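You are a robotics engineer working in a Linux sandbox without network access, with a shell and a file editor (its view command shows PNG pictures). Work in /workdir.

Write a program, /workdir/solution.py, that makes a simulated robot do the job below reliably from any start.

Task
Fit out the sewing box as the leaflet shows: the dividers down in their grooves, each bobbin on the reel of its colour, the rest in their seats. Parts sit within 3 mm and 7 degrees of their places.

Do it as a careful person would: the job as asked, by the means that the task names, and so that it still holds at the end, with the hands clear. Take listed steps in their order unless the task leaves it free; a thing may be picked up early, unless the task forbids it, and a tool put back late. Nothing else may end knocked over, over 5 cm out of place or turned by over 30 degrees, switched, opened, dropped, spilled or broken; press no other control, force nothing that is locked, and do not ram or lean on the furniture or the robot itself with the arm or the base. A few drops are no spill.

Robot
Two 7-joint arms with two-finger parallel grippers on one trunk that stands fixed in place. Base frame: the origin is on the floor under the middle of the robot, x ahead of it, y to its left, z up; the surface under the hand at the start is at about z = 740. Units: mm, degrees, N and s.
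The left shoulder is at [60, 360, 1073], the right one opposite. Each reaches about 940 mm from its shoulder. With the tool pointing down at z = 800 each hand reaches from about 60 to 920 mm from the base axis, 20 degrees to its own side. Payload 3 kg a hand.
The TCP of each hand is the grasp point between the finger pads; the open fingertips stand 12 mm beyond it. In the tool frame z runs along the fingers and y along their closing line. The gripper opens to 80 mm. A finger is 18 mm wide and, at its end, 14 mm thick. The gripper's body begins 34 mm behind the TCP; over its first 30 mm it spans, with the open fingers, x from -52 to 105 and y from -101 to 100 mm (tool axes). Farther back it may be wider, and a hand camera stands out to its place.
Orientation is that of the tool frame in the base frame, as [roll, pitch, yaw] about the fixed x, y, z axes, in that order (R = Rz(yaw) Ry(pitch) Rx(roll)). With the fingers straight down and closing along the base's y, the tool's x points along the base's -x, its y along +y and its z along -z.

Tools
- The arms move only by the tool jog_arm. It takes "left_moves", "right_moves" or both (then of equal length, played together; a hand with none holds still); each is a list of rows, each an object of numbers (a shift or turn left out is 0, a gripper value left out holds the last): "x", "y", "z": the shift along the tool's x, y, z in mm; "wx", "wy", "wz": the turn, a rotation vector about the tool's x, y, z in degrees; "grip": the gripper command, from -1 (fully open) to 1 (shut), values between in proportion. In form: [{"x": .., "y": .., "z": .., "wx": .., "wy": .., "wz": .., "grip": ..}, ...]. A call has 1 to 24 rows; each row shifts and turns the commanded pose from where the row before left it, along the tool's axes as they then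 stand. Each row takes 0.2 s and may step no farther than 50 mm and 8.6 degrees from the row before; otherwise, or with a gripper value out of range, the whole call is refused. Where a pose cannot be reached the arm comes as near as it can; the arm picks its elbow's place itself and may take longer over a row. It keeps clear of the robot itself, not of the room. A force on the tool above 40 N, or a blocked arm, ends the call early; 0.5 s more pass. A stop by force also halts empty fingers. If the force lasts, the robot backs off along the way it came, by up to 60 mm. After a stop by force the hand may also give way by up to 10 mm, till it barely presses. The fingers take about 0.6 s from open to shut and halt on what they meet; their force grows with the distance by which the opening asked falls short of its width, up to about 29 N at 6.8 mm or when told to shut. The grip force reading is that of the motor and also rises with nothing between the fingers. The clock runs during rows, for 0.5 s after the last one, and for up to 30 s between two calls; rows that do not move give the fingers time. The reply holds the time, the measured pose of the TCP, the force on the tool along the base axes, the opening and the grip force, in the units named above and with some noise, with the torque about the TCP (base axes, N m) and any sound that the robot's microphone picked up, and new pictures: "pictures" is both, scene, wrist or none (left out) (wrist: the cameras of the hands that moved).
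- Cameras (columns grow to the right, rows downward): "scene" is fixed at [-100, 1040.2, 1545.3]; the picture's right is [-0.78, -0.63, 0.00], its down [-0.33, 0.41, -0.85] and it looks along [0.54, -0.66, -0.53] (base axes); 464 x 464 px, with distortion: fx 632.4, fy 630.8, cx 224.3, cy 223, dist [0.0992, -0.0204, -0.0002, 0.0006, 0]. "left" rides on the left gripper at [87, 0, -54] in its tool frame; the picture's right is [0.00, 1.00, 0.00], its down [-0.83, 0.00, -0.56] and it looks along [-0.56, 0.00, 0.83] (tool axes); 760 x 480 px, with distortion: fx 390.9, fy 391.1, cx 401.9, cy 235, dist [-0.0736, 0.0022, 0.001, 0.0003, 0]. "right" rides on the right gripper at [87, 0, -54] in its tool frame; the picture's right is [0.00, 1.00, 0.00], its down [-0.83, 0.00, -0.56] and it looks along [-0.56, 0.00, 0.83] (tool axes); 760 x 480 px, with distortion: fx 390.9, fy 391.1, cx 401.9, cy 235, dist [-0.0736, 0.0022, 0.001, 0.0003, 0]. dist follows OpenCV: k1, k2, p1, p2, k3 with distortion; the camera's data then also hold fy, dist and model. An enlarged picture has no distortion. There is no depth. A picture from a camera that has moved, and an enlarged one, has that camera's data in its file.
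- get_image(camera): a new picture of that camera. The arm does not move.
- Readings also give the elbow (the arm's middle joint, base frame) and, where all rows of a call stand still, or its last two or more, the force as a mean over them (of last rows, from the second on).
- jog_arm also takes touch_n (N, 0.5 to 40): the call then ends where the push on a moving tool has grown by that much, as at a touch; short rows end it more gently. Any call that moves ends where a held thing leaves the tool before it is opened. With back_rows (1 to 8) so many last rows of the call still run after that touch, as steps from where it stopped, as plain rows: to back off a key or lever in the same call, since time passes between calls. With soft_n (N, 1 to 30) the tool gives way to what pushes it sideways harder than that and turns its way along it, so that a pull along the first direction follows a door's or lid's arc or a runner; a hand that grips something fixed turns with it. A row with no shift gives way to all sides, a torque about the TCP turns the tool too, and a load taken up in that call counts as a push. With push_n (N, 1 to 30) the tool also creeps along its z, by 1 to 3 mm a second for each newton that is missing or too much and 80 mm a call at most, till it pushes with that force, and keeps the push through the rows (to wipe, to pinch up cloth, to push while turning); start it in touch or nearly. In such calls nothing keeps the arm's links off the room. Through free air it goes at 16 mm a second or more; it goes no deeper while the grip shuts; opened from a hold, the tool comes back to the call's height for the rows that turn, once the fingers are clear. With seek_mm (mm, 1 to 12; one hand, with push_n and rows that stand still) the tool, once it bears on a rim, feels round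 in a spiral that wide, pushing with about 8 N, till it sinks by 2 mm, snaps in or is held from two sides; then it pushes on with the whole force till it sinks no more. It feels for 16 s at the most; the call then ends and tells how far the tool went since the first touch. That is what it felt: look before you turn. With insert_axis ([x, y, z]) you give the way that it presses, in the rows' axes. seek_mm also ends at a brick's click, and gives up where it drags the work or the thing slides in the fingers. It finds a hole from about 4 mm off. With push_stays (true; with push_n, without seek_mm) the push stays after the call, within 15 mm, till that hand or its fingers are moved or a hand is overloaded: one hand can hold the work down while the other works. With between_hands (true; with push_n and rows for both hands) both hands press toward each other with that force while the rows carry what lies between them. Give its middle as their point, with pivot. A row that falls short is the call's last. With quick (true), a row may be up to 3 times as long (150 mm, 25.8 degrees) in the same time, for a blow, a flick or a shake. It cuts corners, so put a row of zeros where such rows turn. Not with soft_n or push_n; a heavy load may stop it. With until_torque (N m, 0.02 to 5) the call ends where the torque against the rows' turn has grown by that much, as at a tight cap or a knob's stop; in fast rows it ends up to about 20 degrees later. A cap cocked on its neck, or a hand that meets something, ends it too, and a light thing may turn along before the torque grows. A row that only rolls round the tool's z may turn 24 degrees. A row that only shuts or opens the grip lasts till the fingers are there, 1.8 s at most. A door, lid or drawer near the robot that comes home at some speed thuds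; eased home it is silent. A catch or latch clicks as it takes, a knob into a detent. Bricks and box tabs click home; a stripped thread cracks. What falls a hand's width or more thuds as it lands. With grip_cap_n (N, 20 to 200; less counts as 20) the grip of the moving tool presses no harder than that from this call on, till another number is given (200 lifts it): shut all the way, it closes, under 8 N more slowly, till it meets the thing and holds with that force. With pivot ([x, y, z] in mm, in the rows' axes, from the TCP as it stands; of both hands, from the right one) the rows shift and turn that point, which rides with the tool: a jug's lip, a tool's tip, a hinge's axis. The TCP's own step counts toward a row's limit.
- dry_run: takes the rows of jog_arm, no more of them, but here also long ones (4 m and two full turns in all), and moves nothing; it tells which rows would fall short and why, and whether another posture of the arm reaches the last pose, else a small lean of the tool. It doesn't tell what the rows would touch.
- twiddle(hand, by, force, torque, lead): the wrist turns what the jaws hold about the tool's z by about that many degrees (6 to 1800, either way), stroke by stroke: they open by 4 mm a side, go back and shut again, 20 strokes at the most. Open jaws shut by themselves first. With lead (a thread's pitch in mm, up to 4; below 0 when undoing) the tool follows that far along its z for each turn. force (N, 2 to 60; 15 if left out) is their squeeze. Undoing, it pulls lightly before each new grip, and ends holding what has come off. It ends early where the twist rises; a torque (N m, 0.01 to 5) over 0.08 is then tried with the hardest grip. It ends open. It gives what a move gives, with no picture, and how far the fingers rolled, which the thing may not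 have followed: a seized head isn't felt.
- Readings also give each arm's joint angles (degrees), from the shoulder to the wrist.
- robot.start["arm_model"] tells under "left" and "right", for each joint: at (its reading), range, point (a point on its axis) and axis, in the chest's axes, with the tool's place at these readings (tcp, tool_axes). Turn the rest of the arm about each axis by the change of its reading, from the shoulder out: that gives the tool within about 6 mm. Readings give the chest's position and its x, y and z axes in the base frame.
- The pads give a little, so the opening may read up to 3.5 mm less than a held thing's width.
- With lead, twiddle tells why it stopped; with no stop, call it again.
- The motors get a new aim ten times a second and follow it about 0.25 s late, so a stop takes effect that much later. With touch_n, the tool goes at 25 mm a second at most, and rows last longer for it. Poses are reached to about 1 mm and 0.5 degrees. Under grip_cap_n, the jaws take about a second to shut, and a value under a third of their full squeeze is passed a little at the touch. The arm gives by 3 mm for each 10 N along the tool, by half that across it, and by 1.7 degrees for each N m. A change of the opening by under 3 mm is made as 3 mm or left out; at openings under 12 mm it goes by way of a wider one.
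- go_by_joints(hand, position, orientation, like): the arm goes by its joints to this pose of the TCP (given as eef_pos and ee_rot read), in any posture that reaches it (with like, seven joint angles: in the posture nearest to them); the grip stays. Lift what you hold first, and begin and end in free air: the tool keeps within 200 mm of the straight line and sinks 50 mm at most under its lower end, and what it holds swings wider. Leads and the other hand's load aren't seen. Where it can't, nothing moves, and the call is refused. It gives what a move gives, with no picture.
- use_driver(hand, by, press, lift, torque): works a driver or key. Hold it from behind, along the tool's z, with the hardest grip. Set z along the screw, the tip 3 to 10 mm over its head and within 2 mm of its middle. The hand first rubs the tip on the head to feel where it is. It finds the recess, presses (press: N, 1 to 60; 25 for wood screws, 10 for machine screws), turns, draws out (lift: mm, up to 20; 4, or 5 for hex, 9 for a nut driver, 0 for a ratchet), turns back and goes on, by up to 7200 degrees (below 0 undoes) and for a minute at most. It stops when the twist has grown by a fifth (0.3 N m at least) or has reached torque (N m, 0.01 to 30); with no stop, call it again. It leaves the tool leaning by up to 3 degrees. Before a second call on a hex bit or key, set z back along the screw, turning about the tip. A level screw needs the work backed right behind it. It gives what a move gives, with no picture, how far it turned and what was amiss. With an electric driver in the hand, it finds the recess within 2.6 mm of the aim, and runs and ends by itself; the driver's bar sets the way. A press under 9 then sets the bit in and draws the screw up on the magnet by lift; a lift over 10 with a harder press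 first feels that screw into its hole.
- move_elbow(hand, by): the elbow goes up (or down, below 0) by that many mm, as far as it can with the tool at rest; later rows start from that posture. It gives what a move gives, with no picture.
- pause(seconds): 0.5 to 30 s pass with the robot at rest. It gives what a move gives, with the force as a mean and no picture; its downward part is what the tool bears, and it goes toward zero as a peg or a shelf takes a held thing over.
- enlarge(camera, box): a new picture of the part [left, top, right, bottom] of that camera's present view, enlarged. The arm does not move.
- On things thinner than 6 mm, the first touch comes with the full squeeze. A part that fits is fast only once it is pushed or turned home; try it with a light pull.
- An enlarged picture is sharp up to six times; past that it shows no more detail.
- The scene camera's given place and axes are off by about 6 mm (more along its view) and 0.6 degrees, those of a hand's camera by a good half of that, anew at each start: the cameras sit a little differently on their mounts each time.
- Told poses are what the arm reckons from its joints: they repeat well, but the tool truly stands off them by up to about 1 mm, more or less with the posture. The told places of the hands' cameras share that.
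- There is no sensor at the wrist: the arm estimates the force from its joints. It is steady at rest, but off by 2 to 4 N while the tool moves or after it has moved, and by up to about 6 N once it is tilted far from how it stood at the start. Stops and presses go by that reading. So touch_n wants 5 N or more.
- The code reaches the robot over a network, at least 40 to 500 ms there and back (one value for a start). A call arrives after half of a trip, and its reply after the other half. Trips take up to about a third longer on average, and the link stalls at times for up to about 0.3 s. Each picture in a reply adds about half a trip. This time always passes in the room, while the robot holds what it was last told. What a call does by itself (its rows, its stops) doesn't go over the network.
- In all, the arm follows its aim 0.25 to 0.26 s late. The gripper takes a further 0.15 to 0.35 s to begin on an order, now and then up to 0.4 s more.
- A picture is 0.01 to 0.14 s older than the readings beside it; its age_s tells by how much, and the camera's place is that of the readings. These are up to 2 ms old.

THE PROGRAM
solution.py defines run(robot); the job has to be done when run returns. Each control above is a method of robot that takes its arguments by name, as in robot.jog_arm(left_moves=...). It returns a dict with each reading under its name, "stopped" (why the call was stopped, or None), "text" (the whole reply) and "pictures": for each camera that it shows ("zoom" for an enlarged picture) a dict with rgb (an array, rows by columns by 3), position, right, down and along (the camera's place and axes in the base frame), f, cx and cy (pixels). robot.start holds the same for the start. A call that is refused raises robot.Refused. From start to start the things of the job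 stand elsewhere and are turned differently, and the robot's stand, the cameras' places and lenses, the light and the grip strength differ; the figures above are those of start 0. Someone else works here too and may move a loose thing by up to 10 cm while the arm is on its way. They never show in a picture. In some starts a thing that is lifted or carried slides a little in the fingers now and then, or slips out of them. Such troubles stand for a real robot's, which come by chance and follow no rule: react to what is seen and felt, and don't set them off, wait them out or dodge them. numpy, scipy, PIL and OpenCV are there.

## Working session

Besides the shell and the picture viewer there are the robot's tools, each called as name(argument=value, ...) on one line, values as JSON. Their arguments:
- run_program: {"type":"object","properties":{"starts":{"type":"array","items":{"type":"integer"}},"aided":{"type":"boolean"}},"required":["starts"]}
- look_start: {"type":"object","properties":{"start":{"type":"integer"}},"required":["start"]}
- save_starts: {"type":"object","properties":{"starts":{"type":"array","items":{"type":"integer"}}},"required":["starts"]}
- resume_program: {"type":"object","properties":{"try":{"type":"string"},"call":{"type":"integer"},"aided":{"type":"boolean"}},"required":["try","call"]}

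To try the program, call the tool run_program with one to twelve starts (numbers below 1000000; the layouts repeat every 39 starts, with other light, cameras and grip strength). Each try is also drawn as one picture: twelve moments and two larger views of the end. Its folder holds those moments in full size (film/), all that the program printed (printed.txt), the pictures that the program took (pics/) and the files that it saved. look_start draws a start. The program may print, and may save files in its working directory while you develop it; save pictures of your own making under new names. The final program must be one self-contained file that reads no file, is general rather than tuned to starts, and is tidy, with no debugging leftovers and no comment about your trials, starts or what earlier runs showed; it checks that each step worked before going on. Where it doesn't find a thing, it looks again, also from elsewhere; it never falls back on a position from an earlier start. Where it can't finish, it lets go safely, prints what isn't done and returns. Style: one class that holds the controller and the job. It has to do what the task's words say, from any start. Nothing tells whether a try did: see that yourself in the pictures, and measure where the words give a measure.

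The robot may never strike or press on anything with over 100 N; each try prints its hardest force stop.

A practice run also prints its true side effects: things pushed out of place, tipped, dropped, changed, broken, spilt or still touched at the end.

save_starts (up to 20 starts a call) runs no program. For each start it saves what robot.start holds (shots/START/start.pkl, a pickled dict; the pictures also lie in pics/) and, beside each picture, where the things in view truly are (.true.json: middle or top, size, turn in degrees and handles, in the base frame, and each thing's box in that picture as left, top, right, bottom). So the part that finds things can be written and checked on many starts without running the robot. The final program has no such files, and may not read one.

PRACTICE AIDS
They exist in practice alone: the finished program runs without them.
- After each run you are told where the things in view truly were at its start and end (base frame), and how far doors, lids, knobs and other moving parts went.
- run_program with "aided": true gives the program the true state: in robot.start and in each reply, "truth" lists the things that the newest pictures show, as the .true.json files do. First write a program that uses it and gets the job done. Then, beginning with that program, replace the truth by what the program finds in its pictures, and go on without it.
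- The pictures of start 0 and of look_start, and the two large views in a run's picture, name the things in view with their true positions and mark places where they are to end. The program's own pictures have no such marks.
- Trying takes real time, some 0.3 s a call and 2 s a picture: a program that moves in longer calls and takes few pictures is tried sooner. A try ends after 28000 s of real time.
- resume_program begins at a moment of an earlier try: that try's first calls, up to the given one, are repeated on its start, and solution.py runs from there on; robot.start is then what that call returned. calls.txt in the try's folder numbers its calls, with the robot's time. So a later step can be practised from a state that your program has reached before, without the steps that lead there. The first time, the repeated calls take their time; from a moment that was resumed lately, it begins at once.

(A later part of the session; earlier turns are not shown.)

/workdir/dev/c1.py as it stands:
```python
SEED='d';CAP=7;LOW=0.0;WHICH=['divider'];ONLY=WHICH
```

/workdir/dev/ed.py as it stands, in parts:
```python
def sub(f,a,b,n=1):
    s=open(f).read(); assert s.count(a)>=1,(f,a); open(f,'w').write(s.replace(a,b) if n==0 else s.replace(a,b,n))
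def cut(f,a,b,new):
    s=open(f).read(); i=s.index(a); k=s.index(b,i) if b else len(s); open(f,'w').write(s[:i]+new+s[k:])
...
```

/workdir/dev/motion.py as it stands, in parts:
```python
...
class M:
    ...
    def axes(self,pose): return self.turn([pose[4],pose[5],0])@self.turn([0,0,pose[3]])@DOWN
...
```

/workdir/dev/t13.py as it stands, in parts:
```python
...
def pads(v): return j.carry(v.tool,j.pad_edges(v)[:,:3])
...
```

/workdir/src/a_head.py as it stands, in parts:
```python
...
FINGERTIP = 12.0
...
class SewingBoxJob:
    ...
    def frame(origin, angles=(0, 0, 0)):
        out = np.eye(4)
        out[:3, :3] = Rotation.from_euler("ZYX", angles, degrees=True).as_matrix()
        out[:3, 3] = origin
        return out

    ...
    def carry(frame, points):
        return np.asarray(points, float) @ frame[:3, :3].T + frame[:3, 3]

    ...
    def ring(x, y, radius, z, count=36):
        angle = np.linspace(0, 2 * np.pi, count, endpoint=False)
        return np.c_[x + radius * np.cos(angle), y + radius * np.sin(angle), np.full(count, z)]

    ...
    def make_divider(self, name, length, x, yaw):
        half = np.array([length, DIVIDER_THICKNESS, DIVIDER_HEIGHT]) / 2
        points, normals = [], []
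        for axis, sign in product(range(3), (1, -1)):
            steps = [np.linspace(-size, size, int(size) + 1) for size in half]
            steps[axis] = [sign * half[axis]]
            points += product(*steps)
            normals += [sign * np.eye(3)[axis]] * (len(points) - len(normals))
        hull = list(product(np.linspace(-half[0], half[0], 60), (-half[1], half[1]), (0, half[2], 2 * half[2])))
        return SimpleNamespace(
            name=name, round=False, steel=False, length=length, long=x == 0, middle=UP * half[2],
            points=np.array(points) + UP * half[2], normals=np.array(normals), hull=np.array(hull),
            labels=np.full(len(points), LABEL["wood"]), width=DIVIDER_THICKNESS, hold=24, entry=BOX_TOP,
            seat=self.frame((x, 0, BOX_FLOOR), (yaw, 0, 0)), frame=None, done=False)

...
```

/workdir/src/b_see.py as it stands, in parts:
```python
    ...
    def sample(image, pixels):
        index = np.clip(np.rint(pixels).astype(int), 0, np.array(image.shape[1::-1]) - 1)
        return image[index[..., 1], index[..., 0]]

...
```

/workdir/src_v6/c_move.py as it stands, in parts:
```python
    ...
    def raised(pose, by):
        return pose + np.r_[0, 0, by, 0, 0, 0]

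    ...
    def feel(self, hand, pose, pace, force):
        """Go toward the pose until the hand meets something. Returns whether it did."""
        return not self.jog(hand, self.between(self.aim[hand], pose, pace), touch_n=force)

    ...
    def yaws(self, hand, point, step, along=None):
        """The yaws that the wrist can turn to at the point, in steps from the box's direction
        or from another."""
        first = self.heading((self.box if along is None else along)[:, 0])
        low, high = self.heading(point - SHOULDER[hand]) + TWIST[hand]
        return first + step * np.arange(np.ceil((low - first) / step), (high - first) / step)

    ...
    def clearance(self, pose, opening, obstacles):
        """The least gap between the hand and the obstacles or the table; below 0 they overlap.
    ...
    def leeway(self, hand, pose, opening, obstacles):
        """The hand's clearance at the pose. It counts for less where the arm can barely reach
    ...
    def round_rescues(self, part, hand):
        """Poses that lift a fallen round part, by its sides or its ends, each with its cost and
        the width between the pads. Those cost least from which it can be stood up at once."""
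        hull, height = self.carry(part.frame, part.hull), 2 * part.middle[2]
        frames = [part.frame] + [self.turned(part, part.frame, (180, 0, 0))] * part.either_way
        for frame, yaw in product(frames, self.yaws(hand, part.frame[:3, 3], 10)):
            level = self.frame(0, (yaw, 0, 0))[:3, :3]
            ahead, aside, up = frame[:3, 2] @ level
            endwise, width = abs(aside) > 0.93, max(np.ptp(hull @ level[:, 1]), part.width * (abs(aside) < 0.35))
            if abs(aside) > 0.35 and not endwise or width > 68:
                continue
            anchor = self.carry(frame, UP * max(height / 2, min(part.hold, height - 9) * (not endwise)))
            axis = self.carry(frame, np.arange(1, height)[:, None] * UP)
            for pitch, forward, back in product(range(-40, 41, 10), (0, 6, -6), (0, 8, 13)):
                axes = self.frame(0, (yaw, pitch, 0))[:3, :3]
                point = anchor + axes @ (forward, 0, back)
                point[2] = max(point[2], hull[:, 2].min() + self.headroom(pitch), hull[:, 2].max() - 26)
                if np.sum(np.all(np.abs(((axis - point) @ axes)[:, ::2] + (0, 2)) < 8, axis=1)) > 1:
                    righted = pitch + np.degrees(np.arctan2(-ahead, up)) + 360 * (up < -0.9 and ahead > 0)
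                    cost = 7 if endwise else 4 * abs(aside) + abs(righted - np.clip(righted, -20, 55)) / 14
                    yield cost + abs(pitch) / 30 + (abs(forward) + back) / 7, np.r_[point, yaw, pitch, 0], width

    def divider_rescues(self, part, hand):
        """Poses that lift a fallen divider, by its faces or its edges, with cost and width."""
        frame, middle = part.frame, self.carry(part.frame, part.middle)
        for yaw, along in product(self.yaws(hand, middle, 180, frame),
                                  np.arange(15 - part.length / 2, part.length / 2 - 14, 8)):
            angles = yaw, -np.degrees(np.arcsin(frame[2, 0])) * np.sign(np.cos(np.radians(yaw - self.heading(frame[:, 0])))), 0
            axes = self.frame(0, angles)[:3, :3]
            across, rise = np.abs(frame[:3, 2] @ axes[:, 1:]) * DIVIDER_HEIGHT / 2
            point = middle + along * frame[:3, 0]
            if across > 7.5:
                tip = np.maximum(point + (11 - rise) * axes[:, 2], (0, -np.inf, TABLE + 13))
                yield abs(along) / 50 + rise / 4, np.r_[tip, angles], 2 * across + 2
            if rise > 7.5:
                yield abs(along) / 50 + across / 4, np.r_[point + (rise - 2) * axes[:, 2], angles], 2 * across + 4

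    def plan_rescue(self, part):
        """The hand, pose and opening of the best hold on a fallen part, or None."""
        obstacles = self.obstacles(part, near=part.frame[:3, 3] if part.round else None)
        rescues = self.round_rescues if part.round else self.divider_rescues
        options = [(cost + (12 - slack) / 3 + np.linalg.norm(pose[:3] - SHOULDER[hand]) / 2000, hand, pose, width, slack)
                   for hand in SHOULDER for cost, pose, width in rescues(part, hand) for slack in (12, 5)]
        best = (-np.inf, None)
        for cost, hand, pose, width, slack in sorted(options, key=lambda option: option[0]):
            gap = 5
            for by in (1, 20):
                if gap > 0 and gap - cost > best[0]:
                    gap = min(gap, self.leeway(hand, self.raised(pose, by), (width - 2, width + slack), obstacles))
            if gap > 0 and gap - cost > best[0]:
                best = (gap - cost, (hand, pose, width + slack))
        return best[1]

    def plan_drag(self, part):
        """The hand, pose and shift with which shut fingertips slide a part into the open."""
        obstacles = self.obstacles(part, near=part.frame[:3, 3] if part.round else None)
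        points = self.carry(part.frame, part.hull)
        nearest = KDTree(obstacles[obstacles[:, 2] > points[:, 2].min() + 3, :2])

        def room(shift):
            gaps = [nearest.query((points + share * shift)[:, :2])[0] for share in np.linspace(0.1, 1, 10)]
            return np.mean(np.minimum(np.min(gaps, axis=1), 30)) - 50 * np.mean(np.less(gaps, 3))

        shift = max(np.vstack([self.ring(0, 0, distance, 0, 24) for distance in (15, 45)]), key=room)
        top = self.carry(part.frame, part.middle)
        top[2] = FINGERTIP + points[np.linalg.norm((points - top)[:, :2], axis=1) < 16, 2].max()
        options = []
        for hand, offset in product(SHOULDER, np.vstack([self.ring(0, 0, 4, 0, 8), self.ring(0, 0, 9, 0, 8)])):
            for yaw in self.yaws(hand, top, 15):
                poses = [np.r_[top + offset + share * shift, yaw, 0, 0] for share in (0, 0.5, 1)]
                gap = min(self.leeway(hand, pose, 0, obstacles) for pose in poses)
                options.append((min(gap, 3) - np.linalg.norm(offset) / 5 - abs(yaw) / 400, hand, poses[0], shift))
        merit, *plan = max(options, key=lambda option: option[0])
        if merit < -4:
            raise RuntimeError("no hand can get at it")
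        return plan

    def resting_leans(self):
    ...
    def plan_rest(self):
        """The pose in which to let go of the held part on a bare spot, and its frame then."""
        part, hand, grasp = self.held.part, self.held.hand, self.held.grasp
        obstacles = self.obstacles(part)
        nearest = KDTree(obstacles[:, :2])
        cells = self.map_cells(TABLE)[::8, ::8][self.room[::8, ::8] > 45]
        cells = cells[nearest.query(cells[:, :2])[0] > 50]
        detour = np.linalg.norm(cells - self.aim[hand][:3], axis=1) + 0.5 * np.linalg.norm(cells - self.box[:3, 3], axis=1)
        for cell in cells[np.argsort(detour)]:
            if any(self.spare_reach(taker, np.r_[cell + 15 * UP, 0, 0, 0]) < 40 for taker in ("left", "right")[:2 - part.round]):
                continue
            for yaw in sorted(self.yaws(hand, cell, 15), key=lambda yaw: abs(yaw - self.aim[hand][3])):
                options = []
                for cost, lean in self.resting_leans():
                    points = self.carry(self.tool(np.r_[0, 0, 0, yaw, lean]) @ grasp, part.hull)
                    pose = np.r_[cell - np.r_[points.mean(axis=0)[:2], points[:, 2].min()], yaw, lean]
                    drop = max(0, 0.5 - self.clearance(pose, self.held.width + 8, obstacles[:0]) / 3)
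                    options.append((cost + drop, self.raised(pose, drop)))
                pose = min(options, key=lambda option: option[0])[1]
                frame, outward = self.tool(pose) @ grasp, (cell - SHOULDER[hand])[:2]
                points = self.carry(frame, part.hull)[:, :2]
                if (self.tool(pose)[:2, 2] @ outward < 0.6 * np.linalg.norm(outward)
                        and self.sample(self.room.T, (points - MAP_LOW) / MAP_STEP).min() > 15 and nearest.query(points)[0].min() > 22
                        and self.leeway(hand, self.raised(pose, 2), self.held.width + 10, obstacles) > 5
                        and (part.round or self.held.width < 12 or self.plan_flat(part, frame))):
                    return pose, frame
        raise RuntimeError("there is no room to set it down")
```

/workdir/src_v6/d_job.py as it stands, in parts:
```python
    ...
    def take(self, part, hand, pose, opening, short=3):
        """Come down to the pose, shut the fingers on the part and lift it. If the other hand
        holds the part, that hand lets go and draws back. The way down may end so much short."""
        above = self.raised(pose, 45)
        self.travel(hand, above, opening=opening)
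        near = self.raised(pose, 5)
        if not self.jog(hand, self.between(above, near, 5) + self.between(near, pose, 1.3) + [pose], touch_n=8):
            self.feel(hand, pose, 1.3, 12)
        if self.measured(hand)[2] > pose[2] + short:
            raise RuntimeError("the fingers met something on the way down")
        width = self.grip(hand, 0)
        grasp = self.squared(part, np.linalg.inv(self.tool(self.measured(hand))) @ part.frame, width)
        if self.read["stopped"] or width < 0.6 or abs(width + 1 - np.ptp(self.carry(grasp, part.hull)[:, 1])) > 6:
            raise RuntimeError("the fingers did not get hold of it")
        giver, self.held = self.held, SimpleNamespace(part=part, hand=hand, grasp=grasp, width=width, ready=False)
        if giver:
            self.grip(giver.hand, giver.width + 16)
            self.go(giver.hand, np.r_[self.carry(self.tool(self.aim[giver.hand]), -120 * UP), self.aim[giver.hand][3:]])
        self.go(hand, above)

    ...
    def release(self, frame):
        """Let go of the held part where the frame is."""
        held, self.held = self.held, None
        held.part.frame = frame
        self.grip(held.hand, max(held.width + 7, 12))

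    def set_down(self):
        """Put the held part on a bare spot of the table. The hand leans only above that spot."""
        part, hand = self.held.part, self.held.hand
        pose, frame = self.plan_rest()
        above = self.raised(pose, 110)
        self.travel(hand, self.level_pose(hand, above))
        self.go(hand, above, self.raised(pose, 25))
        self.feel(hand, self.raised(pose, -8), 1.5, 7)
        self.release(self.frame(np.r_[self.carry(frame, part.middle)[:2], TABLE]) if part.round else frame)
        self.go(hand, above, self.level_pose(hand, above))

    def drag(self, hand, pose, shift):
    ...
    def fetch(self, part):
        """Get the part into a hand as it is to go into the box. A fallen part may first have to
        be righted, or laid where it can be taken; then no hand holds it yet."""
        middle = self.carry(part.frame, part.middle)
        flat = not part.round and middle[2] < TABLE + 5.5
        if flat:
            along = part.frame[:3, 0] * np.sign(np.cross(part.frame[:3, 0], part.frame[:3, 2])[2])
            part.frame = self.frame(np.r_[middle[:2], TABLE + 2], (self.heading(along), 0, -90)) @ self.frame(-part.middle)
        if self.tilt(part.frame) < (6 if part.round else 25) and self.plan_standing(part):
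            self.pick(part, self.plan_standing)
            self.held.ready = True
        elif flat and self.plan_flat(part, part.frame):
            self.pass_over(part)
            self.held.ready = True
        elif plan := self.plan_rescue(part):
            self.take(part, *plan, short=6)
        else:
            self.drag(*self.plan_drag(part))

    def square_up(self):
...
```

```bash
cd /workdir && cat dev/build.py dev/debug.py dev/h_drop.py dev/ed.py dev/lg.sh; ls runs | tail -20; cat dev/t27.py
```

```text
import sys,glob
s=''.join(open(f).read() for f in sorted(glob.glob('/workdir/src/*.py')))
if 'final' not in sys.argv:
    s+=open('/workdir/dev/debug.py').read().replace('#HOOK',''.join(open(a).read() for a in sys.argv[1:]))
compile(s,'s','exec');open('/workdir/solution.py','w').write(s);print(len(s.split('\n')),'lines')


# ======================= debug wrapper (not part of the final program)
import pickle, time, traceback
np.set_printoptions(precision=2, suppress=True, linewidth=200)
class Rec:
    def __init__(s, r): s.r=r; s.start=r.start; s.Refused=r.Refused; s.n=0; s.job=None; s.t=0
    def __getattr__(s, name):
        def call(**k):
            o=getattr(s.r,name)(**k); s.n+=1; s.t=o.get('time',s.t)
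            h='left' if 'left_moves' in k or k.get('hand')=='left' else 'right'
            opt={a:b for a,b in k.items() if not a.endswith('moves') and a!='pictures'}
            if name=='go_by_joints': say('by joints',h,o[h+'_joint angles'])
            if h+'_width' in o:
                extra=[l for l in o['text'].split('\n') if not l.startswith(('left','right','time','chest','stopped','stops so far','hardest press'))]
                stop=(o['stopped'] or '').replace('the force on the tool changed by as much as was asked; the commanded pose now lies on the row\'s line, as far along as the tool got','touch').replace('stopped in ','')
                log.write(f"#{s.n} t{s.t} {h[0]} n{len(k.get(h+'_moves',[]))} {opt or ''} p{o[h+'_eef_pos']} r{o[h+'_ee_rot']} F{o[h+'_force']} T{o[h+'_wrist_torque']} w{o[h+'_width']} {stop} {extra or ''}\n")
                if extra or stop and not stop.endswith('touch'): say('  !',stop[:60],extra or '')
            if o.get('pictures') or 'truth' in o: s.truth=o.get('truth')
            return o
        return call
log=open('log.txt','w',buffering=1)
def say(*a):
    print(f'#{R.n}',*a); print('   ',*a,file=log)
def note(*a): print('   ',*a,file=log)
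def six(f): return np.r_[f[:3,3],Rotation.from_matrix(f[:3,:3]).as_rotvec(degrees=True)]
def dif(a,b,ax=np.eye(3)): return np.r_[ax.T@(b-a)[:3,3],ax.T@Rotation.from_matrix(b[:3,:3]@a[:3,:3].T).as_rotvec(degrees=True)]
def state(j): return dict(aim=j.aim,mount=j.mount,told_mount=j.told_mount,table_colour=j.table_colour,box=j.box,held=j.held and (j.held.part.name,j.held.grasp),parts={p.name:(p.frame,p.done) for p in j.parts})
def wrap(name,fn):
    if hasattr(SewingBoxJob,name):
        old=getattr(SewingBoxJob,name); setattr(SewingBoxJob,name,lambda j,*a,**k:fn(old,j,*a,**k))
def w_view(old,j,hand,pic):
    pickle.dump((hand,{**pic,'rgb':cv2.imencode('.png',pic['rgb'])[1]},{k:v for k,v in j.read.items() if k not in('pictures','arm_model')},state(j)),open(f'v{R.n:03d}.pkl','wb'))
    return old(j,hand,pic)
wrap('make_view',w_view)
def w_align(old,j,views,e,f,spread,reaches,axes=np.eye(3),**k):
    o=old(j,views,e,f,spread,reaches,axes,**k); print(f'      align {sys._getframe(2).f_code.co_name}',dif(f,o[0],axes),round(o[1],2),file=log); return o
import sys
ALIGN=SewingBoxJob.align;wrap('align',w_align)
def w_take(old,j,p,h,pose,o,**k):
    print('      take',p.name,h,pose,round(o,1),file=log); return old(j,p,h,pose,o,**k)
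wrap('take',w_take)
def w_sits(old,j,p,v):
    o=old(j,p,v);s=j.box@p.seat;f,met=ALIGN(j,v,j.part_edges(p),s,(1,1,0,0,0,0),(4,2));who=sys._getframe(2).f_code.co_name
    print('      sits',p.name,o,len(v),who,'|',round(met,2),round(j.likeness(p,f,v),2),round(np.linalg.norm(f-s),2),file=log)
    if o==(who=='find_again'): say('sits',o,p.name,who)
    return o
wrap('sits',w_sits)
def truth_of(j,p,near):
    key=p.name.replace('first ','').replace('second ','').split()
    c=[t for t in j.read.get('truth') or [] if all(k in t['name'] for k in key)]
    return min(c,key=lambda t:np.linalg.norm(t['centre']-near),default=None)
def w_again(old,j,p,a):
    try: return old(j,p,a)
    finally:
        if p.frame is not None:
            m=j.carry(p.frame,p.middle);t=truth_of(j,p,m);note('found',p.name,m.round(),'tilt',round(j.tilt(p.frame)),*(['true',t['centre'],t['tilt']] if t else []))
wrap('find_again',w_again)
def w_held(old,j,v):
    p=j.held.part;f=v.tool@j.held.grasp;mid=j.carry(f,p.middle);t=truth_of(j,p,mid)
    if t:
        d=v.tool[:3,:3].T@(t['centre']-mid)
        print('      true',d,t['tilt'],file=log)
        if np.linalg.norm(d)>2.5 or 1<t['tilt']<179: say('SLID',p.name,d.round(1),t['tilt'])
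    g=j.held.grasp.copy();old(j,v);print('      fit',dif(g,j.held.grasp),file=log)
wrap('check_held',w_held)
def w_fit(old,j,p,*a):
    pickle.dump((state(j),j.table,j.room,j.clutter),open(f's{R.n:03d}.pkl','wb'))
    print('=====',p.name,R.n,file=log); t=R.t; o=old(j,p,*a); o or say(p.name,o,round(R.t-t),'s'); return o
wrap('fit',w_fit)
def w_say(n):
    def f(old,j,*a,**k): say(n); return old(j,*a,**k)
    wrap(n,f)
for n in('set_down','pass_over','drag'): w_say(n)
def w_box(old,j,h):
    b=j.box.copy();old(j,h);d=dif(b,j.box)
    if np.linalg.norm(d)>2: say('box moved',d[[0,1,5]].round())
wrap('find_box_again',w_box)
def w_ins(old,j,*a,**k):
    s=j.box@j.held.part.seat; b=j.box[:3,:3]; e0=dif(s,j.held_frame(),b); o=old(j,*a,**k)
    print('      insert',round(o,1),'from',e0,'to',dif(s,j.held_frame(),b),file=log)
    if abs(o)>2: say('insert stopped at',round(o,1))
    return o
wrap('insert',w_ins)
def w_press(old,j,p,h):
    o=old(j,p,h);print('      pressed',o,round(j.measured(h)[2]-p.frame[2,3]-38,1),file=log);o or say('not down');return o
wrap('press_home',w_press)
def w_sq(old,j):
    g=j.held.grasp.copy();old(j);print('      squared',dif(g,j.held.grasp)[2].round(1),file=log)
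wrap('square_up',w_sq)
def w_survey(old,j):
    if RESUME:
        st,j.table,j.room,j.clutter=pickle.loads(RESUME); restore(j,st); return
    old(j); say('survey',six(j.box),[p.name for p in j.parts if p.frame is None])
def restore(j,st):
    for k in('aim','mount','told_mount','table_colour','box'): setattr(j,k,st[k])
    for p in j.parts: p.frame,p.done=st['parts'][p.name]
wrap('survey',w_survey)
RESUME=None
#HOOK
def run(robot):
    global R
    R=Rec(robot); t=time.time()
    try: SewingBoxJob(R).run()
    except Exception: traceback.print_exc(file=sys.stdout)
    say('end',R.t,'cpu',round(time.process_time()))
# practice hook: let go of chosen parts in mid-carry
import random
DROPS={}; STORY=[]
def w_travel(old,j,hand,goal,**k):
    h=j.load(hand)
    if h and h.part.name in DROPS and sys._getframe(2).f_code.co_name=='look' and np.linalg.norm((goal-j.aim[hand])[:2])>60 and h.ready:
        share=DROPS.pop(h.part.name);a=j.aim[hand].copy();a[2]=max(TABLE+PIN_TOP+h.part.hold+(15 if h.part.round else 22),a[2]);b=goal.copy();b[2]=a[2]
        j.go(hand,a);way=[j.drawn_in(hand,p) for p in j.between(a,a+(b-a)*share,35)]
        n=max(len(way)-3,0)
        if n: j.jog(hand,way[:n])
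        note('DROP',h.part.name,round(share,2));j.jog(hand,way[n:],opening=min(h.width+12,80))
        h.part.frame=j.frame(np.r_[j.aim[hand][:2],TABLE-50]);j.held=None
        raise RuntimeError('dropped')
    return old(j,hand,goal,**k)
wrap('travel',w_travel)
_print=print
def print(*a,**k):
    if 'file' in k: return _print(*a,**k)
    s=' '.join(map(str,a)).split(': ')[-1]
    if s!='dropped': STORY.append(s[:26])
def say(*a): note(*a); a[0]=='by joints' or STORY.append(' '.join(map(str,a)).replace('first ','').replace('second ','').replace(' divider','').replace('  ! ','!')[:28])
class Enough(Exception): pass
def w_fit2(old,j,p):
    try: return old(j,p)
    except Enough: return False
wrap('fit',w_fit2)
def w_again2(old,j,p,a):
    if a>CAP: raise Enough
    try: return old(j,p,a)
    finally:
        if p.frame is not None:
            m=j.carry(np.linalg.inv(j.box),j.carry(p.frame,p.middle));STORY.append('@%d,%d,%d/%d'%(*m,j.tilt(p.frame)))
wrap('find_again',w_again2)
def w_run(old,j):
    rng=random.Random(str(j.read['left_eef_pos'])+SEED)
    for p in j.parts:
        if any(w in p.name for w in WHICH): DROPS[p.name]=rng.uniform(LOW,1)
    j.survey()
    for p in j.parts:
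        if not any(w in p.name for w in ONLY) or p.name.endswith('bobbin') and not j.parts[j.parts.index(p)-5].done: continue
        STORY.clear();n=R.n;p.done=j.fit(p)
        if p.done: p.frame=j.box@p.seat
        if STORY or not p.done: _print(f'#{n}',p.name,'ok' if p.done else 'FAIL',R.n-n,' '.join(STORY)[:200])
        if not p.done: break
    STORY.clear()
wrap('run',w_run)
def sub(f,a,b,n=1):
    s=open(f).read(); assert s.count(a)>=1,(f,a); open(f,'w').write(s.replace(a,b) if n==0 else s.replace(a,b,n))
def cut(f,a,b,new):
    s=open(f).read(); i=s.index(a); k=s.index(b,i) if b else len(s); open(f,'w').write(s[:i]+new+s[k:])
A,B,C,D=['/workdir/src/'+x for x in('a_head.py','b_see.py','c_move.py','d_job.py')]
G='/workdir/dev/debug.py'
#!/bin/bash
# lg.sh RUN from to : compact log
sed -n "/^#$2 /,/^#$3 /p" /workdir/runs/$1/log.txt | grep -v "align \(find_fallen\|sits\|check_box\|check_held\)\|! *\['hardest" | sed "s/ F\[[^]]*\] T\[[^]]*\]//; s/\['hardest.*//; s/ t[0-9.]* / /; s/  */ /g" | cut -c1-130
026_start12
027_start17
028_start13
028_start14
028_start3
028_start34
028_start35
028_start38
028_start5
028_start8
029_start5
030_start20
031_start21
032_start22
033_start23
033_start24
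033_start25
033_start26
033_start27
033_start28
from t24 import *
import collections
from scipy.spatial import KDTree
rng=np.random.default_rng(int(sys.argv[1]));C=collections.Counter();t0=time.time()
runs=[r.split('/')[-1] for r in glob.glob('/workdir/runs/028*')];J={}
for n in range(int(sys.argv[2])):
    run=runs[rng.integers(len(runs))]
    if run not in J:
        j,_=loadv(run,2);st,j.table,j.room,j.clutter=pickle.load(open(sorted(glob.glob(f'/workdir/runs/{run}/s[0-9]*.pkl'))[0],'rb'));J[run]=j,st
    j,st=J[run];j.box=st['box'];j.mount=st['mount'];k=rng.integers(3,17);p=j.parts[k]
    for i,q in enumerate(j.parts): q.done=i<k;q.frame=j.box@q.seat if q.done else st['parts'][q.name][0]
    inside=rng.random()<.6;ob=j.obstacles(p);ob=np.vstack([ob]+[j.carry(q.frame,q.points[::3]) for q in j.parts if q.done]);T=KDTree(ob[:,:2][ob[:,2]>740+(13 if inside else 1)])
    from scipy.spatial import Delaunay
    for _ in range(3000):
        ang=(rng.uniform(0,360),rng.choice([0,90,90,180] if 'tube' not in p.name else [90]),0);f=j.frame(0,ang);f[2,3]=740+12*inside-j.carry(f,p.hull)[:,2].min()
        xy=rng.uniform(-1,1,2)*((125,70) if inside else (175,120))
        if not inside and (abs(xy)<(145,90)).all(): continue
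        f[:2,3]+=j.carry(j.box,np.r_[xy,0])[:2]-j.carry(f,p.middle)[:2];P=j.carry(f,p.points[::3])[:,:2];d=T.query(P)[0].min()
        if 1.2<d<(4 if rng.random()<.9 else 99): break
    else: continue
    p.frame=f;t=time.time()
    r='stand' if j.tilt(f)<6 and j.plan_standing(p) else 'rescue' if (pl:=j.plan_rescue(p)) else None
    if not r:
        try: h,pose,sh=j.plan_drag(p);r='drag' if j.leeway(h,pose,0,j.obstacles(p))>0 else 'drag?'
        except RuntimeError: r='none'
    C[p.name.split()[-1],'in' if inside else 'out',r]+=1
    if r not in('stand','rescue'): print(p.name,xy.round(),round((ang[0]-j.heading(j.box[:,0]))%360),ang[1],r,round(time.time()-t,1))
for k in sorted(C): print(k,C[k])
print(time.time()-t0)
```

```bash
cd /workdir && sed -n "/^#41 /,/^#47 /p" runs/033_start28/log.txt | cut -c1-330; echo; sed -n "/^#203 /,/^#208 /p" runs/033_start25/log.txt | cut -c1-260; sed -n 265,288p src/b_see.py
```

```text
#41 t175.8 l n2  p[469.2, 341.7, 811.5] r[180.0, 0.3, 154.4] F[-0.2, 0.8, -0.4] T[-0.02, 0.04, 0.1] w24.8  
    set_down
#42 t180.4 l n18  p[351.4, -44.3, 862.9] r[-179.8, -0.1, 158.2] F[0.2, 2.0, -0.5] T[-0.11, 0.06, 0.09] w24.8  
#43 t182.1 l n5  p[351.0, -44.5, 777.6] r[179.8, 0.2, 158.7] F[0.1, 1.9, -0.2] T[-0.09, 0.09, 0.15] w24.8  
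#44 t186.7 l n22 {'touch_n': 7} p[351.4, -44.5, 752.7] r[179.8, 0.2, 158.7] F[0.3, 0.1, -0.8] T[0.06, -0.07, -0.05] w24.8 row 20 (left hand): the force on the tool passed its limit at 40 N (the readings are from after the stop); the commanded pose is now the measured one 
      ! row 20 (left hand): the force on the tool passed its limit a 
#45 t188.4 l n1  p[351.3, -44.5, 752.5] r[179.8, 0.2, 158.7] F[0.4, 0.9, -0.9] T[-0.06, -0.06, -0.05] w31.8  
#46 t190.4 l n6  p[350.8, -44.4, 863.2] r[180.0, 0.1, 158.4] F[0.8, 0.5, -0.1] T[-0.08, 0.03, 0.02] w31.8  
#47 t194.9 l n15  p[393.1, 74.2, 1007.7] r[-179.8, -9.2, -141.8] F[0.5, 0.8, 0.5] T[0.03, 0.09, 0.09] w79.6  

#203 t742.4 l n1  p[579.3, 389.7, 800.4] r[179.9, 14.3, -130.7] F[1.5, 1.5, 1.1] T[-0.25, -0.01, 0.16] w24.7  
#204 t743.4 l n2  p[579.7, 389.7, 844.9] r[180.0, 14.0, -130.3] F[1.5, 1.5, -1.7] T[-0.15, 0.17, -0.07] w24.5  
    set_down
#205 t749.1 l n24  p[364.5, 331.0, 872.6] r[179.8, 3.4, 61.1] F[2.5, -0.4, -0.7] T[0.1, 0.16, -0.13] w24.5  
#206 t752.6 l n11  p[313.0, 316.0, 872.8] r[180.0, 1.0, 18.6] F[0.5, 0.1, 0.2] T[0.1, -0.08, -0.02] w24.5  
#207 t754.0 l n4  p[312.9, 315.5, 943.1] r[180.0, 1.0, 18.6] F[0.1, -1.0, 0.6] T[0.1, -0.07, -0.13] w24.7  
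    set_down
#208 t756.5 l n9  p[300.7, 255.8, 862.4] r[180.0, -0.1, 22.0] F[1.0, 0.6, 0.5] T[-0.04, 0.14, 0.12] w24.5  
            if abs(eye[0] - x) > 0.3 * eye[2] > 2 * abs(eye[1]):
                lip = np.array([x + side * NOTCH_WIDTH / 2, 0, DIVIDER_HEIGHT - 1.2])
                lines.append(self.line(lip - (0, 1.5 * side, 0), lip + (0, 1.5 * side, 0), (0.6, 0.6, 0.5)))
        return np.vstack(lines)

    def slide_to_marks(self, part, view, frame):
        """Shift a held divider's frame lengthwise to where its cross edges show best: both lips
        of the dark notch below the camera, or else the foot of its end against the box's floor."""
        side = np.sign((self.camera(view) - frame)[:3, 3] @ frame[:3, 0])
        if part.long:
            marks = [(GROOVE_X + lip * NOTCH_WIDTH / 2, DIVIDER_HEIGHT - 1.2, (-0.3 * lip, 0, lip)) for lip in (1, -1)]
        else:
            marks = [(part.length / 2, 0, (-1, 0, 1))]
        shifts = np.arange(-9, 9, 0.1)[:, None] * frame[:3, 0]
        logs, score = np.log(view.image + 4), 0
        for (x, z, contrast), y, beyond in product(marks, (-1, 0, 1), (-0.7, -0.3, 0.3, 0.7)):
            pixels = self.project(view, self.carry(frame, (side * (x + beyond), y, z)) + shifts)
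            score += np.sign(beyond) * cv2.remap(logs, pixels[None].astype(np.float32), None, cv2.INTER_LINEAR)[0] @ contrast
        return self.nudged(frame, np.r_[shifts[np.argmax(score)], 0, 0, 0])

    def outline(self, part, view, frame):
        """Indices of the part's points on the outline of its colours in the view, in order round it."""
        shown = np.flatnonzero(self.coloured(part, frame))
        pixels = self.project(view, self.carry(frame, part.points[shown]))
```

```bash
cd /workdir && cp -r src src_v7 && PYTHONPATH=dev python3 - <<'E'
from ed import *
sub(C,'''        """Poses that lift a fallen round part, by its sides or its ends, each with its cost and
        the width between the pads. Those cost least from which it can be stood up at once."""''','''        """Poses that lift a fallen round part, by its sides or its ends, each with its cost and
        the width between the pads, before and after they shut. Those cost least from which it
        can be stood up at once."""''')
sub(C,"np.r_[point, yaw, pitch, 0], width\n","np.r_[point, yaw, pitch, 0], width, width - 2\n")
sub(C,'with cost and width."""','with cost and widths."""')
sub(C,"np.r_[tip, angles], 2 * across + 2\n","np.r_[tip, angles], 2 * across + 2, 2 * across\n")
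sub(C,'''            if rise > 7.5:
                yield abs(along) / 50 + across / 4, np.r_[point + (rise - 2) * axes[:, 2], angles], 2 * across + 4
''','''            for higher in (0, 6) * bool(rise > 7.5):
                tip = point + (rise - 2 + higher) * axes[:, 2]
                yield abs(along) / 50 + (across + higher) / 4, np.r_[tip, angles], 2 * across + 4, part.width
''')
cut(C,"        options = [(cost + (12 - slack) / 3","    def plan_drag",'''        options = [(cost + (12 - slack) / 3 + np.linalg.norm(pose[:3] - SHOULDER[hand]) / 2000, hand, pose, (shut, width + slack))
                   for hand in SHOULDER for cost, pose, width, shut in rescues(part, hand) for slack in (12, 5)]
        best = (-np.inf, None)
        for cost, hand, pose, sweep in sorted(options, key=lambda option: option[0]):
            gap = 5
            for by in (1, 20):
                if gap > 0 and gap - cost > best[0]:
                    gap = min(gap, self.leeway(hand, self.raised(pose, by), sweep, obstacles))
            if gap > 0 and gap - cost > best[0]:
                best = (gap - cost, (hand, pose, sweep[1]))
        return best[1]

''')
cut(C,"        top = self.carry(part.frame, part.middle)\n","        merit, *plan = max(",'''        options = []
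        for hand, offset in product(SHOULDER, np.vstack([self.ring(0, 0, radius, 0, 8) for radius in (3, 9, 14)])):
            spot = self.carry(part.frame, part.middle) + offset
            for yaw in self.yaws(hand, spot, 15):
                under = np.all(np.abs((points - spot) @ self.frame(0, (yaw, 0, 0))[:3, :2]) < (8, 13), axis=1)
                if under.sum() > 3:
                    spot[2] = points[under, 2].max() + FINGERTIP
                    poses = [np.r_[spot + share * shift, yaw, 0, 0] for share in (0, 0.5, 1)]
                    gap = min(self.leeway(hand, pose, 0, obstacles) for pose in poses)
                    options.append((min(gap, 3) - np.linalg.norm(offset) / 5 - abs(yaw) / 400, hand, poses[0], shift))
''')
sub(C,'''        cells = cells[nearest.query(cells[:, :2])[0] > 50]
''','''        cells = cells[(nearest.query(cells[:, :2])[0] > 50) & (np.linalg.norm((cells - SHOULDER[hand])[:, :2], axis=1) > 300)]
''')
sub(D,"abs(width + 1 - np.ptp(self.carry(grasp, part.hull)[:, 1])) > 6:","not -7 < width - np.ptp(self.carry(grasp, part.hull)[:, 1]) < 2:")
sub(D,'''        self.feel(hand, self.raised(pose, -8), 1.5, 7)
        self.release(self.frame(np.r_[self.carry''','''        over_table = self.clearance(pose, self.held.width + 8, np.zeros((0, 3))) / 3
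        self.feel(hand, self.raised(pose, max(-8, 1.5 - over_table)), 1.5, 7)
        self.release(self.frame(np.r_[self.carry''')
sub(D,'''        elif plan := self.plan_rescue(part):
            self.take(part, *plan, short=6)
        else:
            self.drag(*self.plan_drag(part))
''','''        elif part.misses < 2 and (plan := self.plan_rescue(part)):
            part.misses += 1
            self.take(part, *plan, short=6)
            part.misses = 0
        else:
            part.misses = 0
            self.drag(*self.plan_drag(part))
''')
sub(A,"frame=None, done=False)","frame=None, misses=0, done=False)",0)
E
grep -n "def clearance" -A14 src/c_move.py | tail -4; cd dev && timeout 500 python3 t27.py 5 40 2>&1 | tail -30
```

```text
185-        return min(gaps.min(initial=99), 3 * (lowest.min() - TABLE))
186-
187-    def leeway(self, hand, pose, opening, obstacles):
188-        """The hand's clearance at the pose. It counts for less where the arm can barely reach
purple bobbin [-21.  14.] 159 0 drag 12.0
needle tube [ 65. -42.] 278 90 drag 6.0
tape measure [ 63. -42.] 184 90 drag 6.6
tape measure [111. -47.] 147 90 drag 6.2
tape measure [101. -60.] 103 90 drag 8.1
purple reel [111. -45.] 81 90 drag 6.0
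needle tube [ 65. -41.] 102 90 drag 4.3
('bobbin', 'in', 'drag') 1
('bobbin', 'in', 'rescue') 4
('bobbin', 'in', 'stand') 1
('bobbin', 'out', 'rescue') 2
('bobbin', 'out', 'stand') 2
('measure', 'in', 'drag') 3
('measure', 'out', 'rescue') 3
('pincushion', 'out', 'rescue') 2
('reel', 'in', 'drag') 1
('reel', 'in', 'rescue') 5
('reel', 'in', 'stand') 3
('reel', 'out', 'rescue') 4
('reel', 'out', 'stand') 1
('thimble', 'in', 'rescue') 1
('thimble', 'out', 'stand') 1
('tube', 'in', 'drag') 2
('tube', 'out', 'rescue') 3
105.17530703544617
```

```bash
cd /workdir && python3 dev/build.py
```

```text
1642 lines
```

run_program(starts=[8], aided=true)

```text
start 8: the program ran to its end; ended at 776 s after 262 calls; force stops 0; side effects: none; picture: runs/034_start8/film.png
truly, at the start (base frame, mm): sewing box middle [654.0, 260.0, 774.0], turned 174.0 degrees; long divider middle [705.0, 494.0, 759.0], turned 28.0 degrees; short divider middle [722.0, 462.0, 759.0], turned 28.0 degrees; short divider middle [739.0, 430.0, 759.0], turned 28.0 degrees; red cotton reel middle [474.0, 150.0, 760.0], turned -171.0 degrees; red bobbin middle [672.0, 31.0, 746.0], turned 7.0 degrees; yellow cotton reel middle [914.0, -152.0, 760.0], turned -149.0 degrees; yellow bobbin middle [602.0, 101.0, 746.0], turned -80.0 degrees; green cotton reel middle [617.0, 25.0, 760.0], turned -37.0 degrees; green bobbin middle [629.0, -32.0, 746.0], turned -41.0 degrees; blue cotton reel middle [788.0, -88.0, 760.0], turned -121.0 degrees; blue bobbin middle [475.0, 52.0, 746.0], turned -147.0 degrees; purple cotton reel middle [455.0, -91.0, 760.0], turned 107.0 degrees; purple bobbin middle [567.0, -19.0, 746.0], turned 141.0 degrees; needle tube middle [789.0, -2.0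, 772.0], turned 48.0 degrees; round tape measure middle [780.0, 112.0, 750.0], turned 107.0 degrees
truly, at the end (base frame, mm): sewing box middle [655.0, 260.0, 774.0], turned 174.0 degrees; long divider middle [655.0, 260.0, 765.0], turned -6.0 degrees; short divider middle [610.0, 265.0, 765.0], turned -96.0 degrees; short divider middle [700.0, 255.0, 765.0], turned -96.0 degrees; red cotton reel middle [760.0, 210.0, 772.0], turned -159.0 degrees; red bobbin middle [760.0, 209.0, 798.0], turned 22.0 degrees; yellow cotton reel middle [718.0, 214.0, 772.0], turned -139.0 degrees; yellow bobbin middle [719.0, 213.0, 798.0], turned -66.0 degrees; green cotton reel middle [671.0, 219.0, 772.0], turned -12.0 degrees; green bobbin middle [671.0, 218.0, 798.0], turned -21.0 degrees; blue cotton reel middle [583.0, 228.0, 772.0], turned -137.0 degrees; blue bobbin middle [584.0, 227.0, 798.0], turned -127.0 degrees; purple cotton reel middle [542.0, 231.0, 772.0], turned 82.0 degrees; purple bobbin middle [543.0, 232.0, 798.0], turned 156.0 degrees; needle tube middle [630.0, 223.0, 784.0], turned 38.0 degrees; round tape measure middle [745.0, 290.0, 762.0], turned 7.0 degrees
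#19 survey [654.13 260.03 739.86   0.     0.   174.46] []
#49 SLID first short divider [0.6 0.2 2.7] 5
#99 set_down
#231 set_down
The box is fitted out.
#262 end 775.8 cpu 30
```

View /workdir/runs/034_start8/film.png

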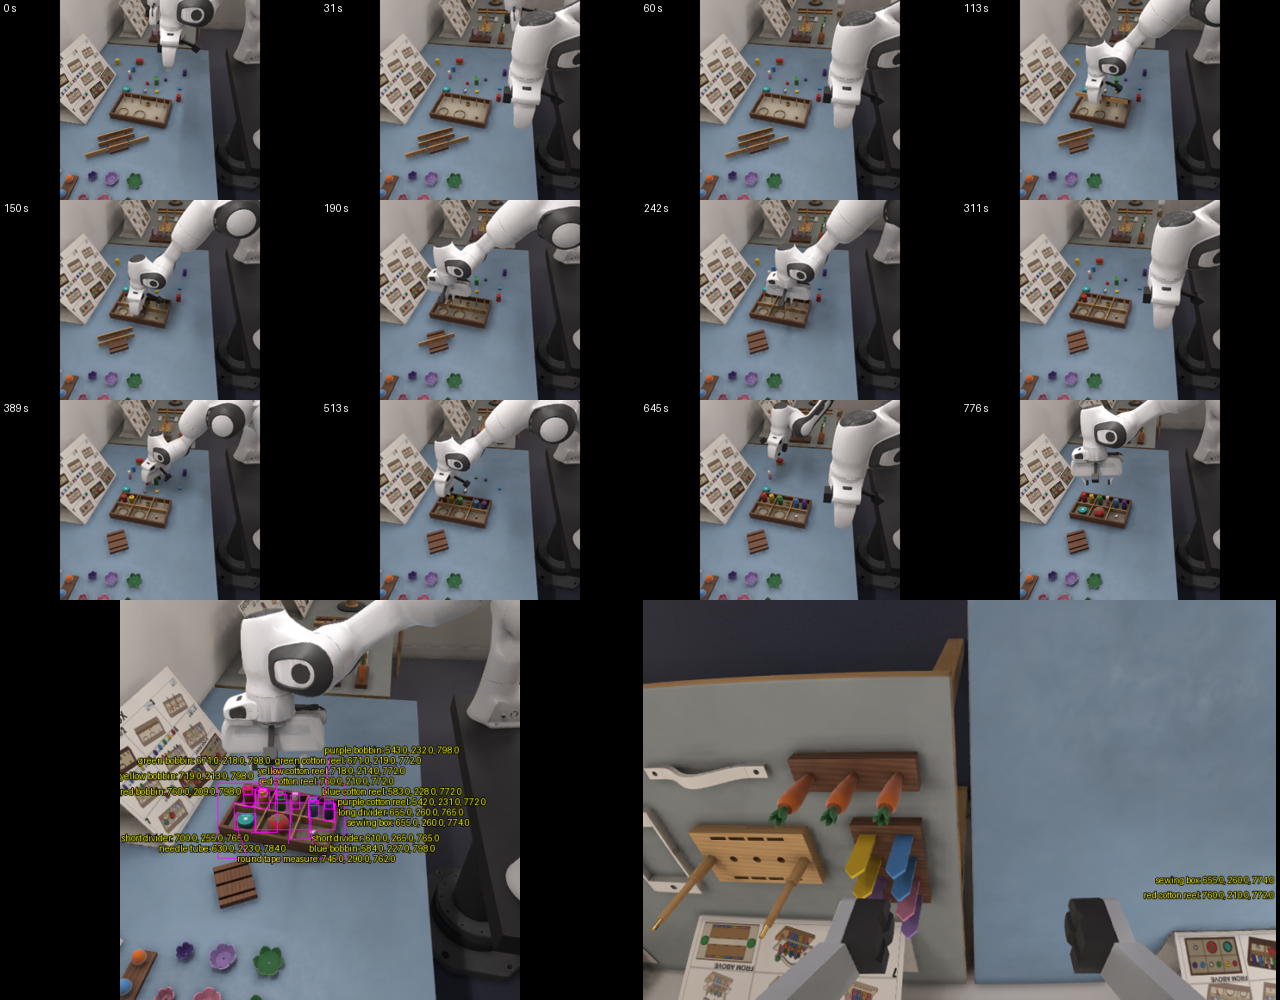

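```bash
cd /workdir; echo "SEED='e';CAP=7;LOW=0.75;WHICH=['red reel','blue bobbin','thimble','tape'];ONLY=['divider','red','blue','thimble','tape']" > dev/c1.py; python3 dev/build.py dev/h_drop.py dev/c1.py
```

```text
1689 lines
```

```bash
cd /workdir && for d in runs/*; do if [ -f $d/printed.txt ]; then s=$(grep -h -i "slipped\|SLID" $d/printed.txt | cut -c1-60 | tr '\n' '|'); [ -n "$s" ] && echo "$(basename $d): $s"; fi; done | cut -c1-200
```

```text
013_start2: long divider: it slipped out of the fingers|
016_start11: #25 SLID long divider [-0.7  0.4  3.7] 0|#29 SLID long divider [-1.7  0.7 -0.1] 5|#37 SLID long divider [-1.3  0.9 -0.1] 5|#43 SLID long divider [-2.   0.7 -0.7] 5|
016_start13: #37 SLID first short divider [-0.7 -0.3  2.3] 2|
016_start7: #36 SLID first short divider [0.1 0.6 4.6] 5|#40 SLID first short divider [ 1.8 -0.2  0.1] 7|#44 SLID first short divider [ 3.4 -0.1  0.2] 9|#52 SLID first short divider [ 3.9 -0.1 -0.2] 9
016_start8: #47 SLID second short divider [0.7 0.7 4.1] 3|
016_start9: #37 SLID first short divider [5.9 0.2 0.6] 0|#41 SLID first short divider [ 5.4 -0.4 -0.7] 9|#46 SLID first short divider [ 5.8 -0.3  0.5] 9|#50 SLID first short divider [5.3 0.  0.2] 9|
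019_start11: #52 second short divider it slipped out of the fingers|
019_start18: #68 SLID second short divider [ 6.8  0.2 -0.6] 0|
019_start4: #39 SLID first short divider [ 5.2 -0.  -1. ] 1|#101 SLID blue reel [-2.4 -0.3 -0.1] 0|
023_start2: #59 SLID long divider [-0.3 -0.   3.2] 0|#167 SLID long divider [-1.   0.3  4.4] 0|long divider: it slipped out of the fingers|#453 SLID long divider [ 0.6 -0.1  3.7] 0|
024_start2: #101 SLID blue reel [-2.5 -0.6  2.8] 1|#104 SLID blue reel [-3.8 -0.7  3.3] 2|#107 SLID blue reel [-3.3 -0.4  2.4] 5|green bobbin: it slipped out of the fingers|
028_start13: needle tube: it slipped out of the fingers|
028_start38: #204 SLID tape measure [-0.7  0.4  6.3] 0|
028_start5: #37 SLID first short divider [0.4 0.3 4. ] 7|first short divider: it slipped out of the fingers|#139 SLID first short divider [-8.3 -0.5 -1. ] 0|#144 SLID first short divider [-9.6 -0.5  0
028_start8: purple bobbin: it slipped out of the fingers|
029_start5: green bobbin: it slipped out of the fingers|
031_start21: #18 long divider ok 35 SLID long divider [-0.9 -0.3   SLID l|#53 first short divider ok 34 SLID first short divider [0.5 |#238 green reel ok 52 by joints right [-4.0, -35.8,  @-97,-3|#290
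033_start27: #92 first short divider ok 84 @-95,-149,16/94 drag @-107,-18|
033_start28: #18 long divider ok 117 @85,191,16/87 set_down !row 20 (left|
034_start8: #49 SLID first short divider [0.6 0.2 2.7] 5|
```

```bash
cd /workdir && PYTHONPATH=dev python3 - <<'E'
from ed import *
sub('dev/h_drop.py','''    for p in j.parts:
        if any(w in p.name for w in WHICH)''','''    global WHICH
    if isinstance(WHICH,tuple): WHICH=[p.name for n,(a,b) in zip(WHICH,((0,3),(3,8),(8,13),(13,17))) for p in rng.sample(j.parts[a:b],n)]
    for p in j.parts:
        if any(w in p.name for w in WHICH)''')
E
echo "SEED='e';CAP=7;LOW=0.6;WHICH=(0,1,1,2);ONLY=['']" > dev/c1.py; python3 dev/build.py dev/h_drop.py dev/c1.py
```

```text
1691 lines
```

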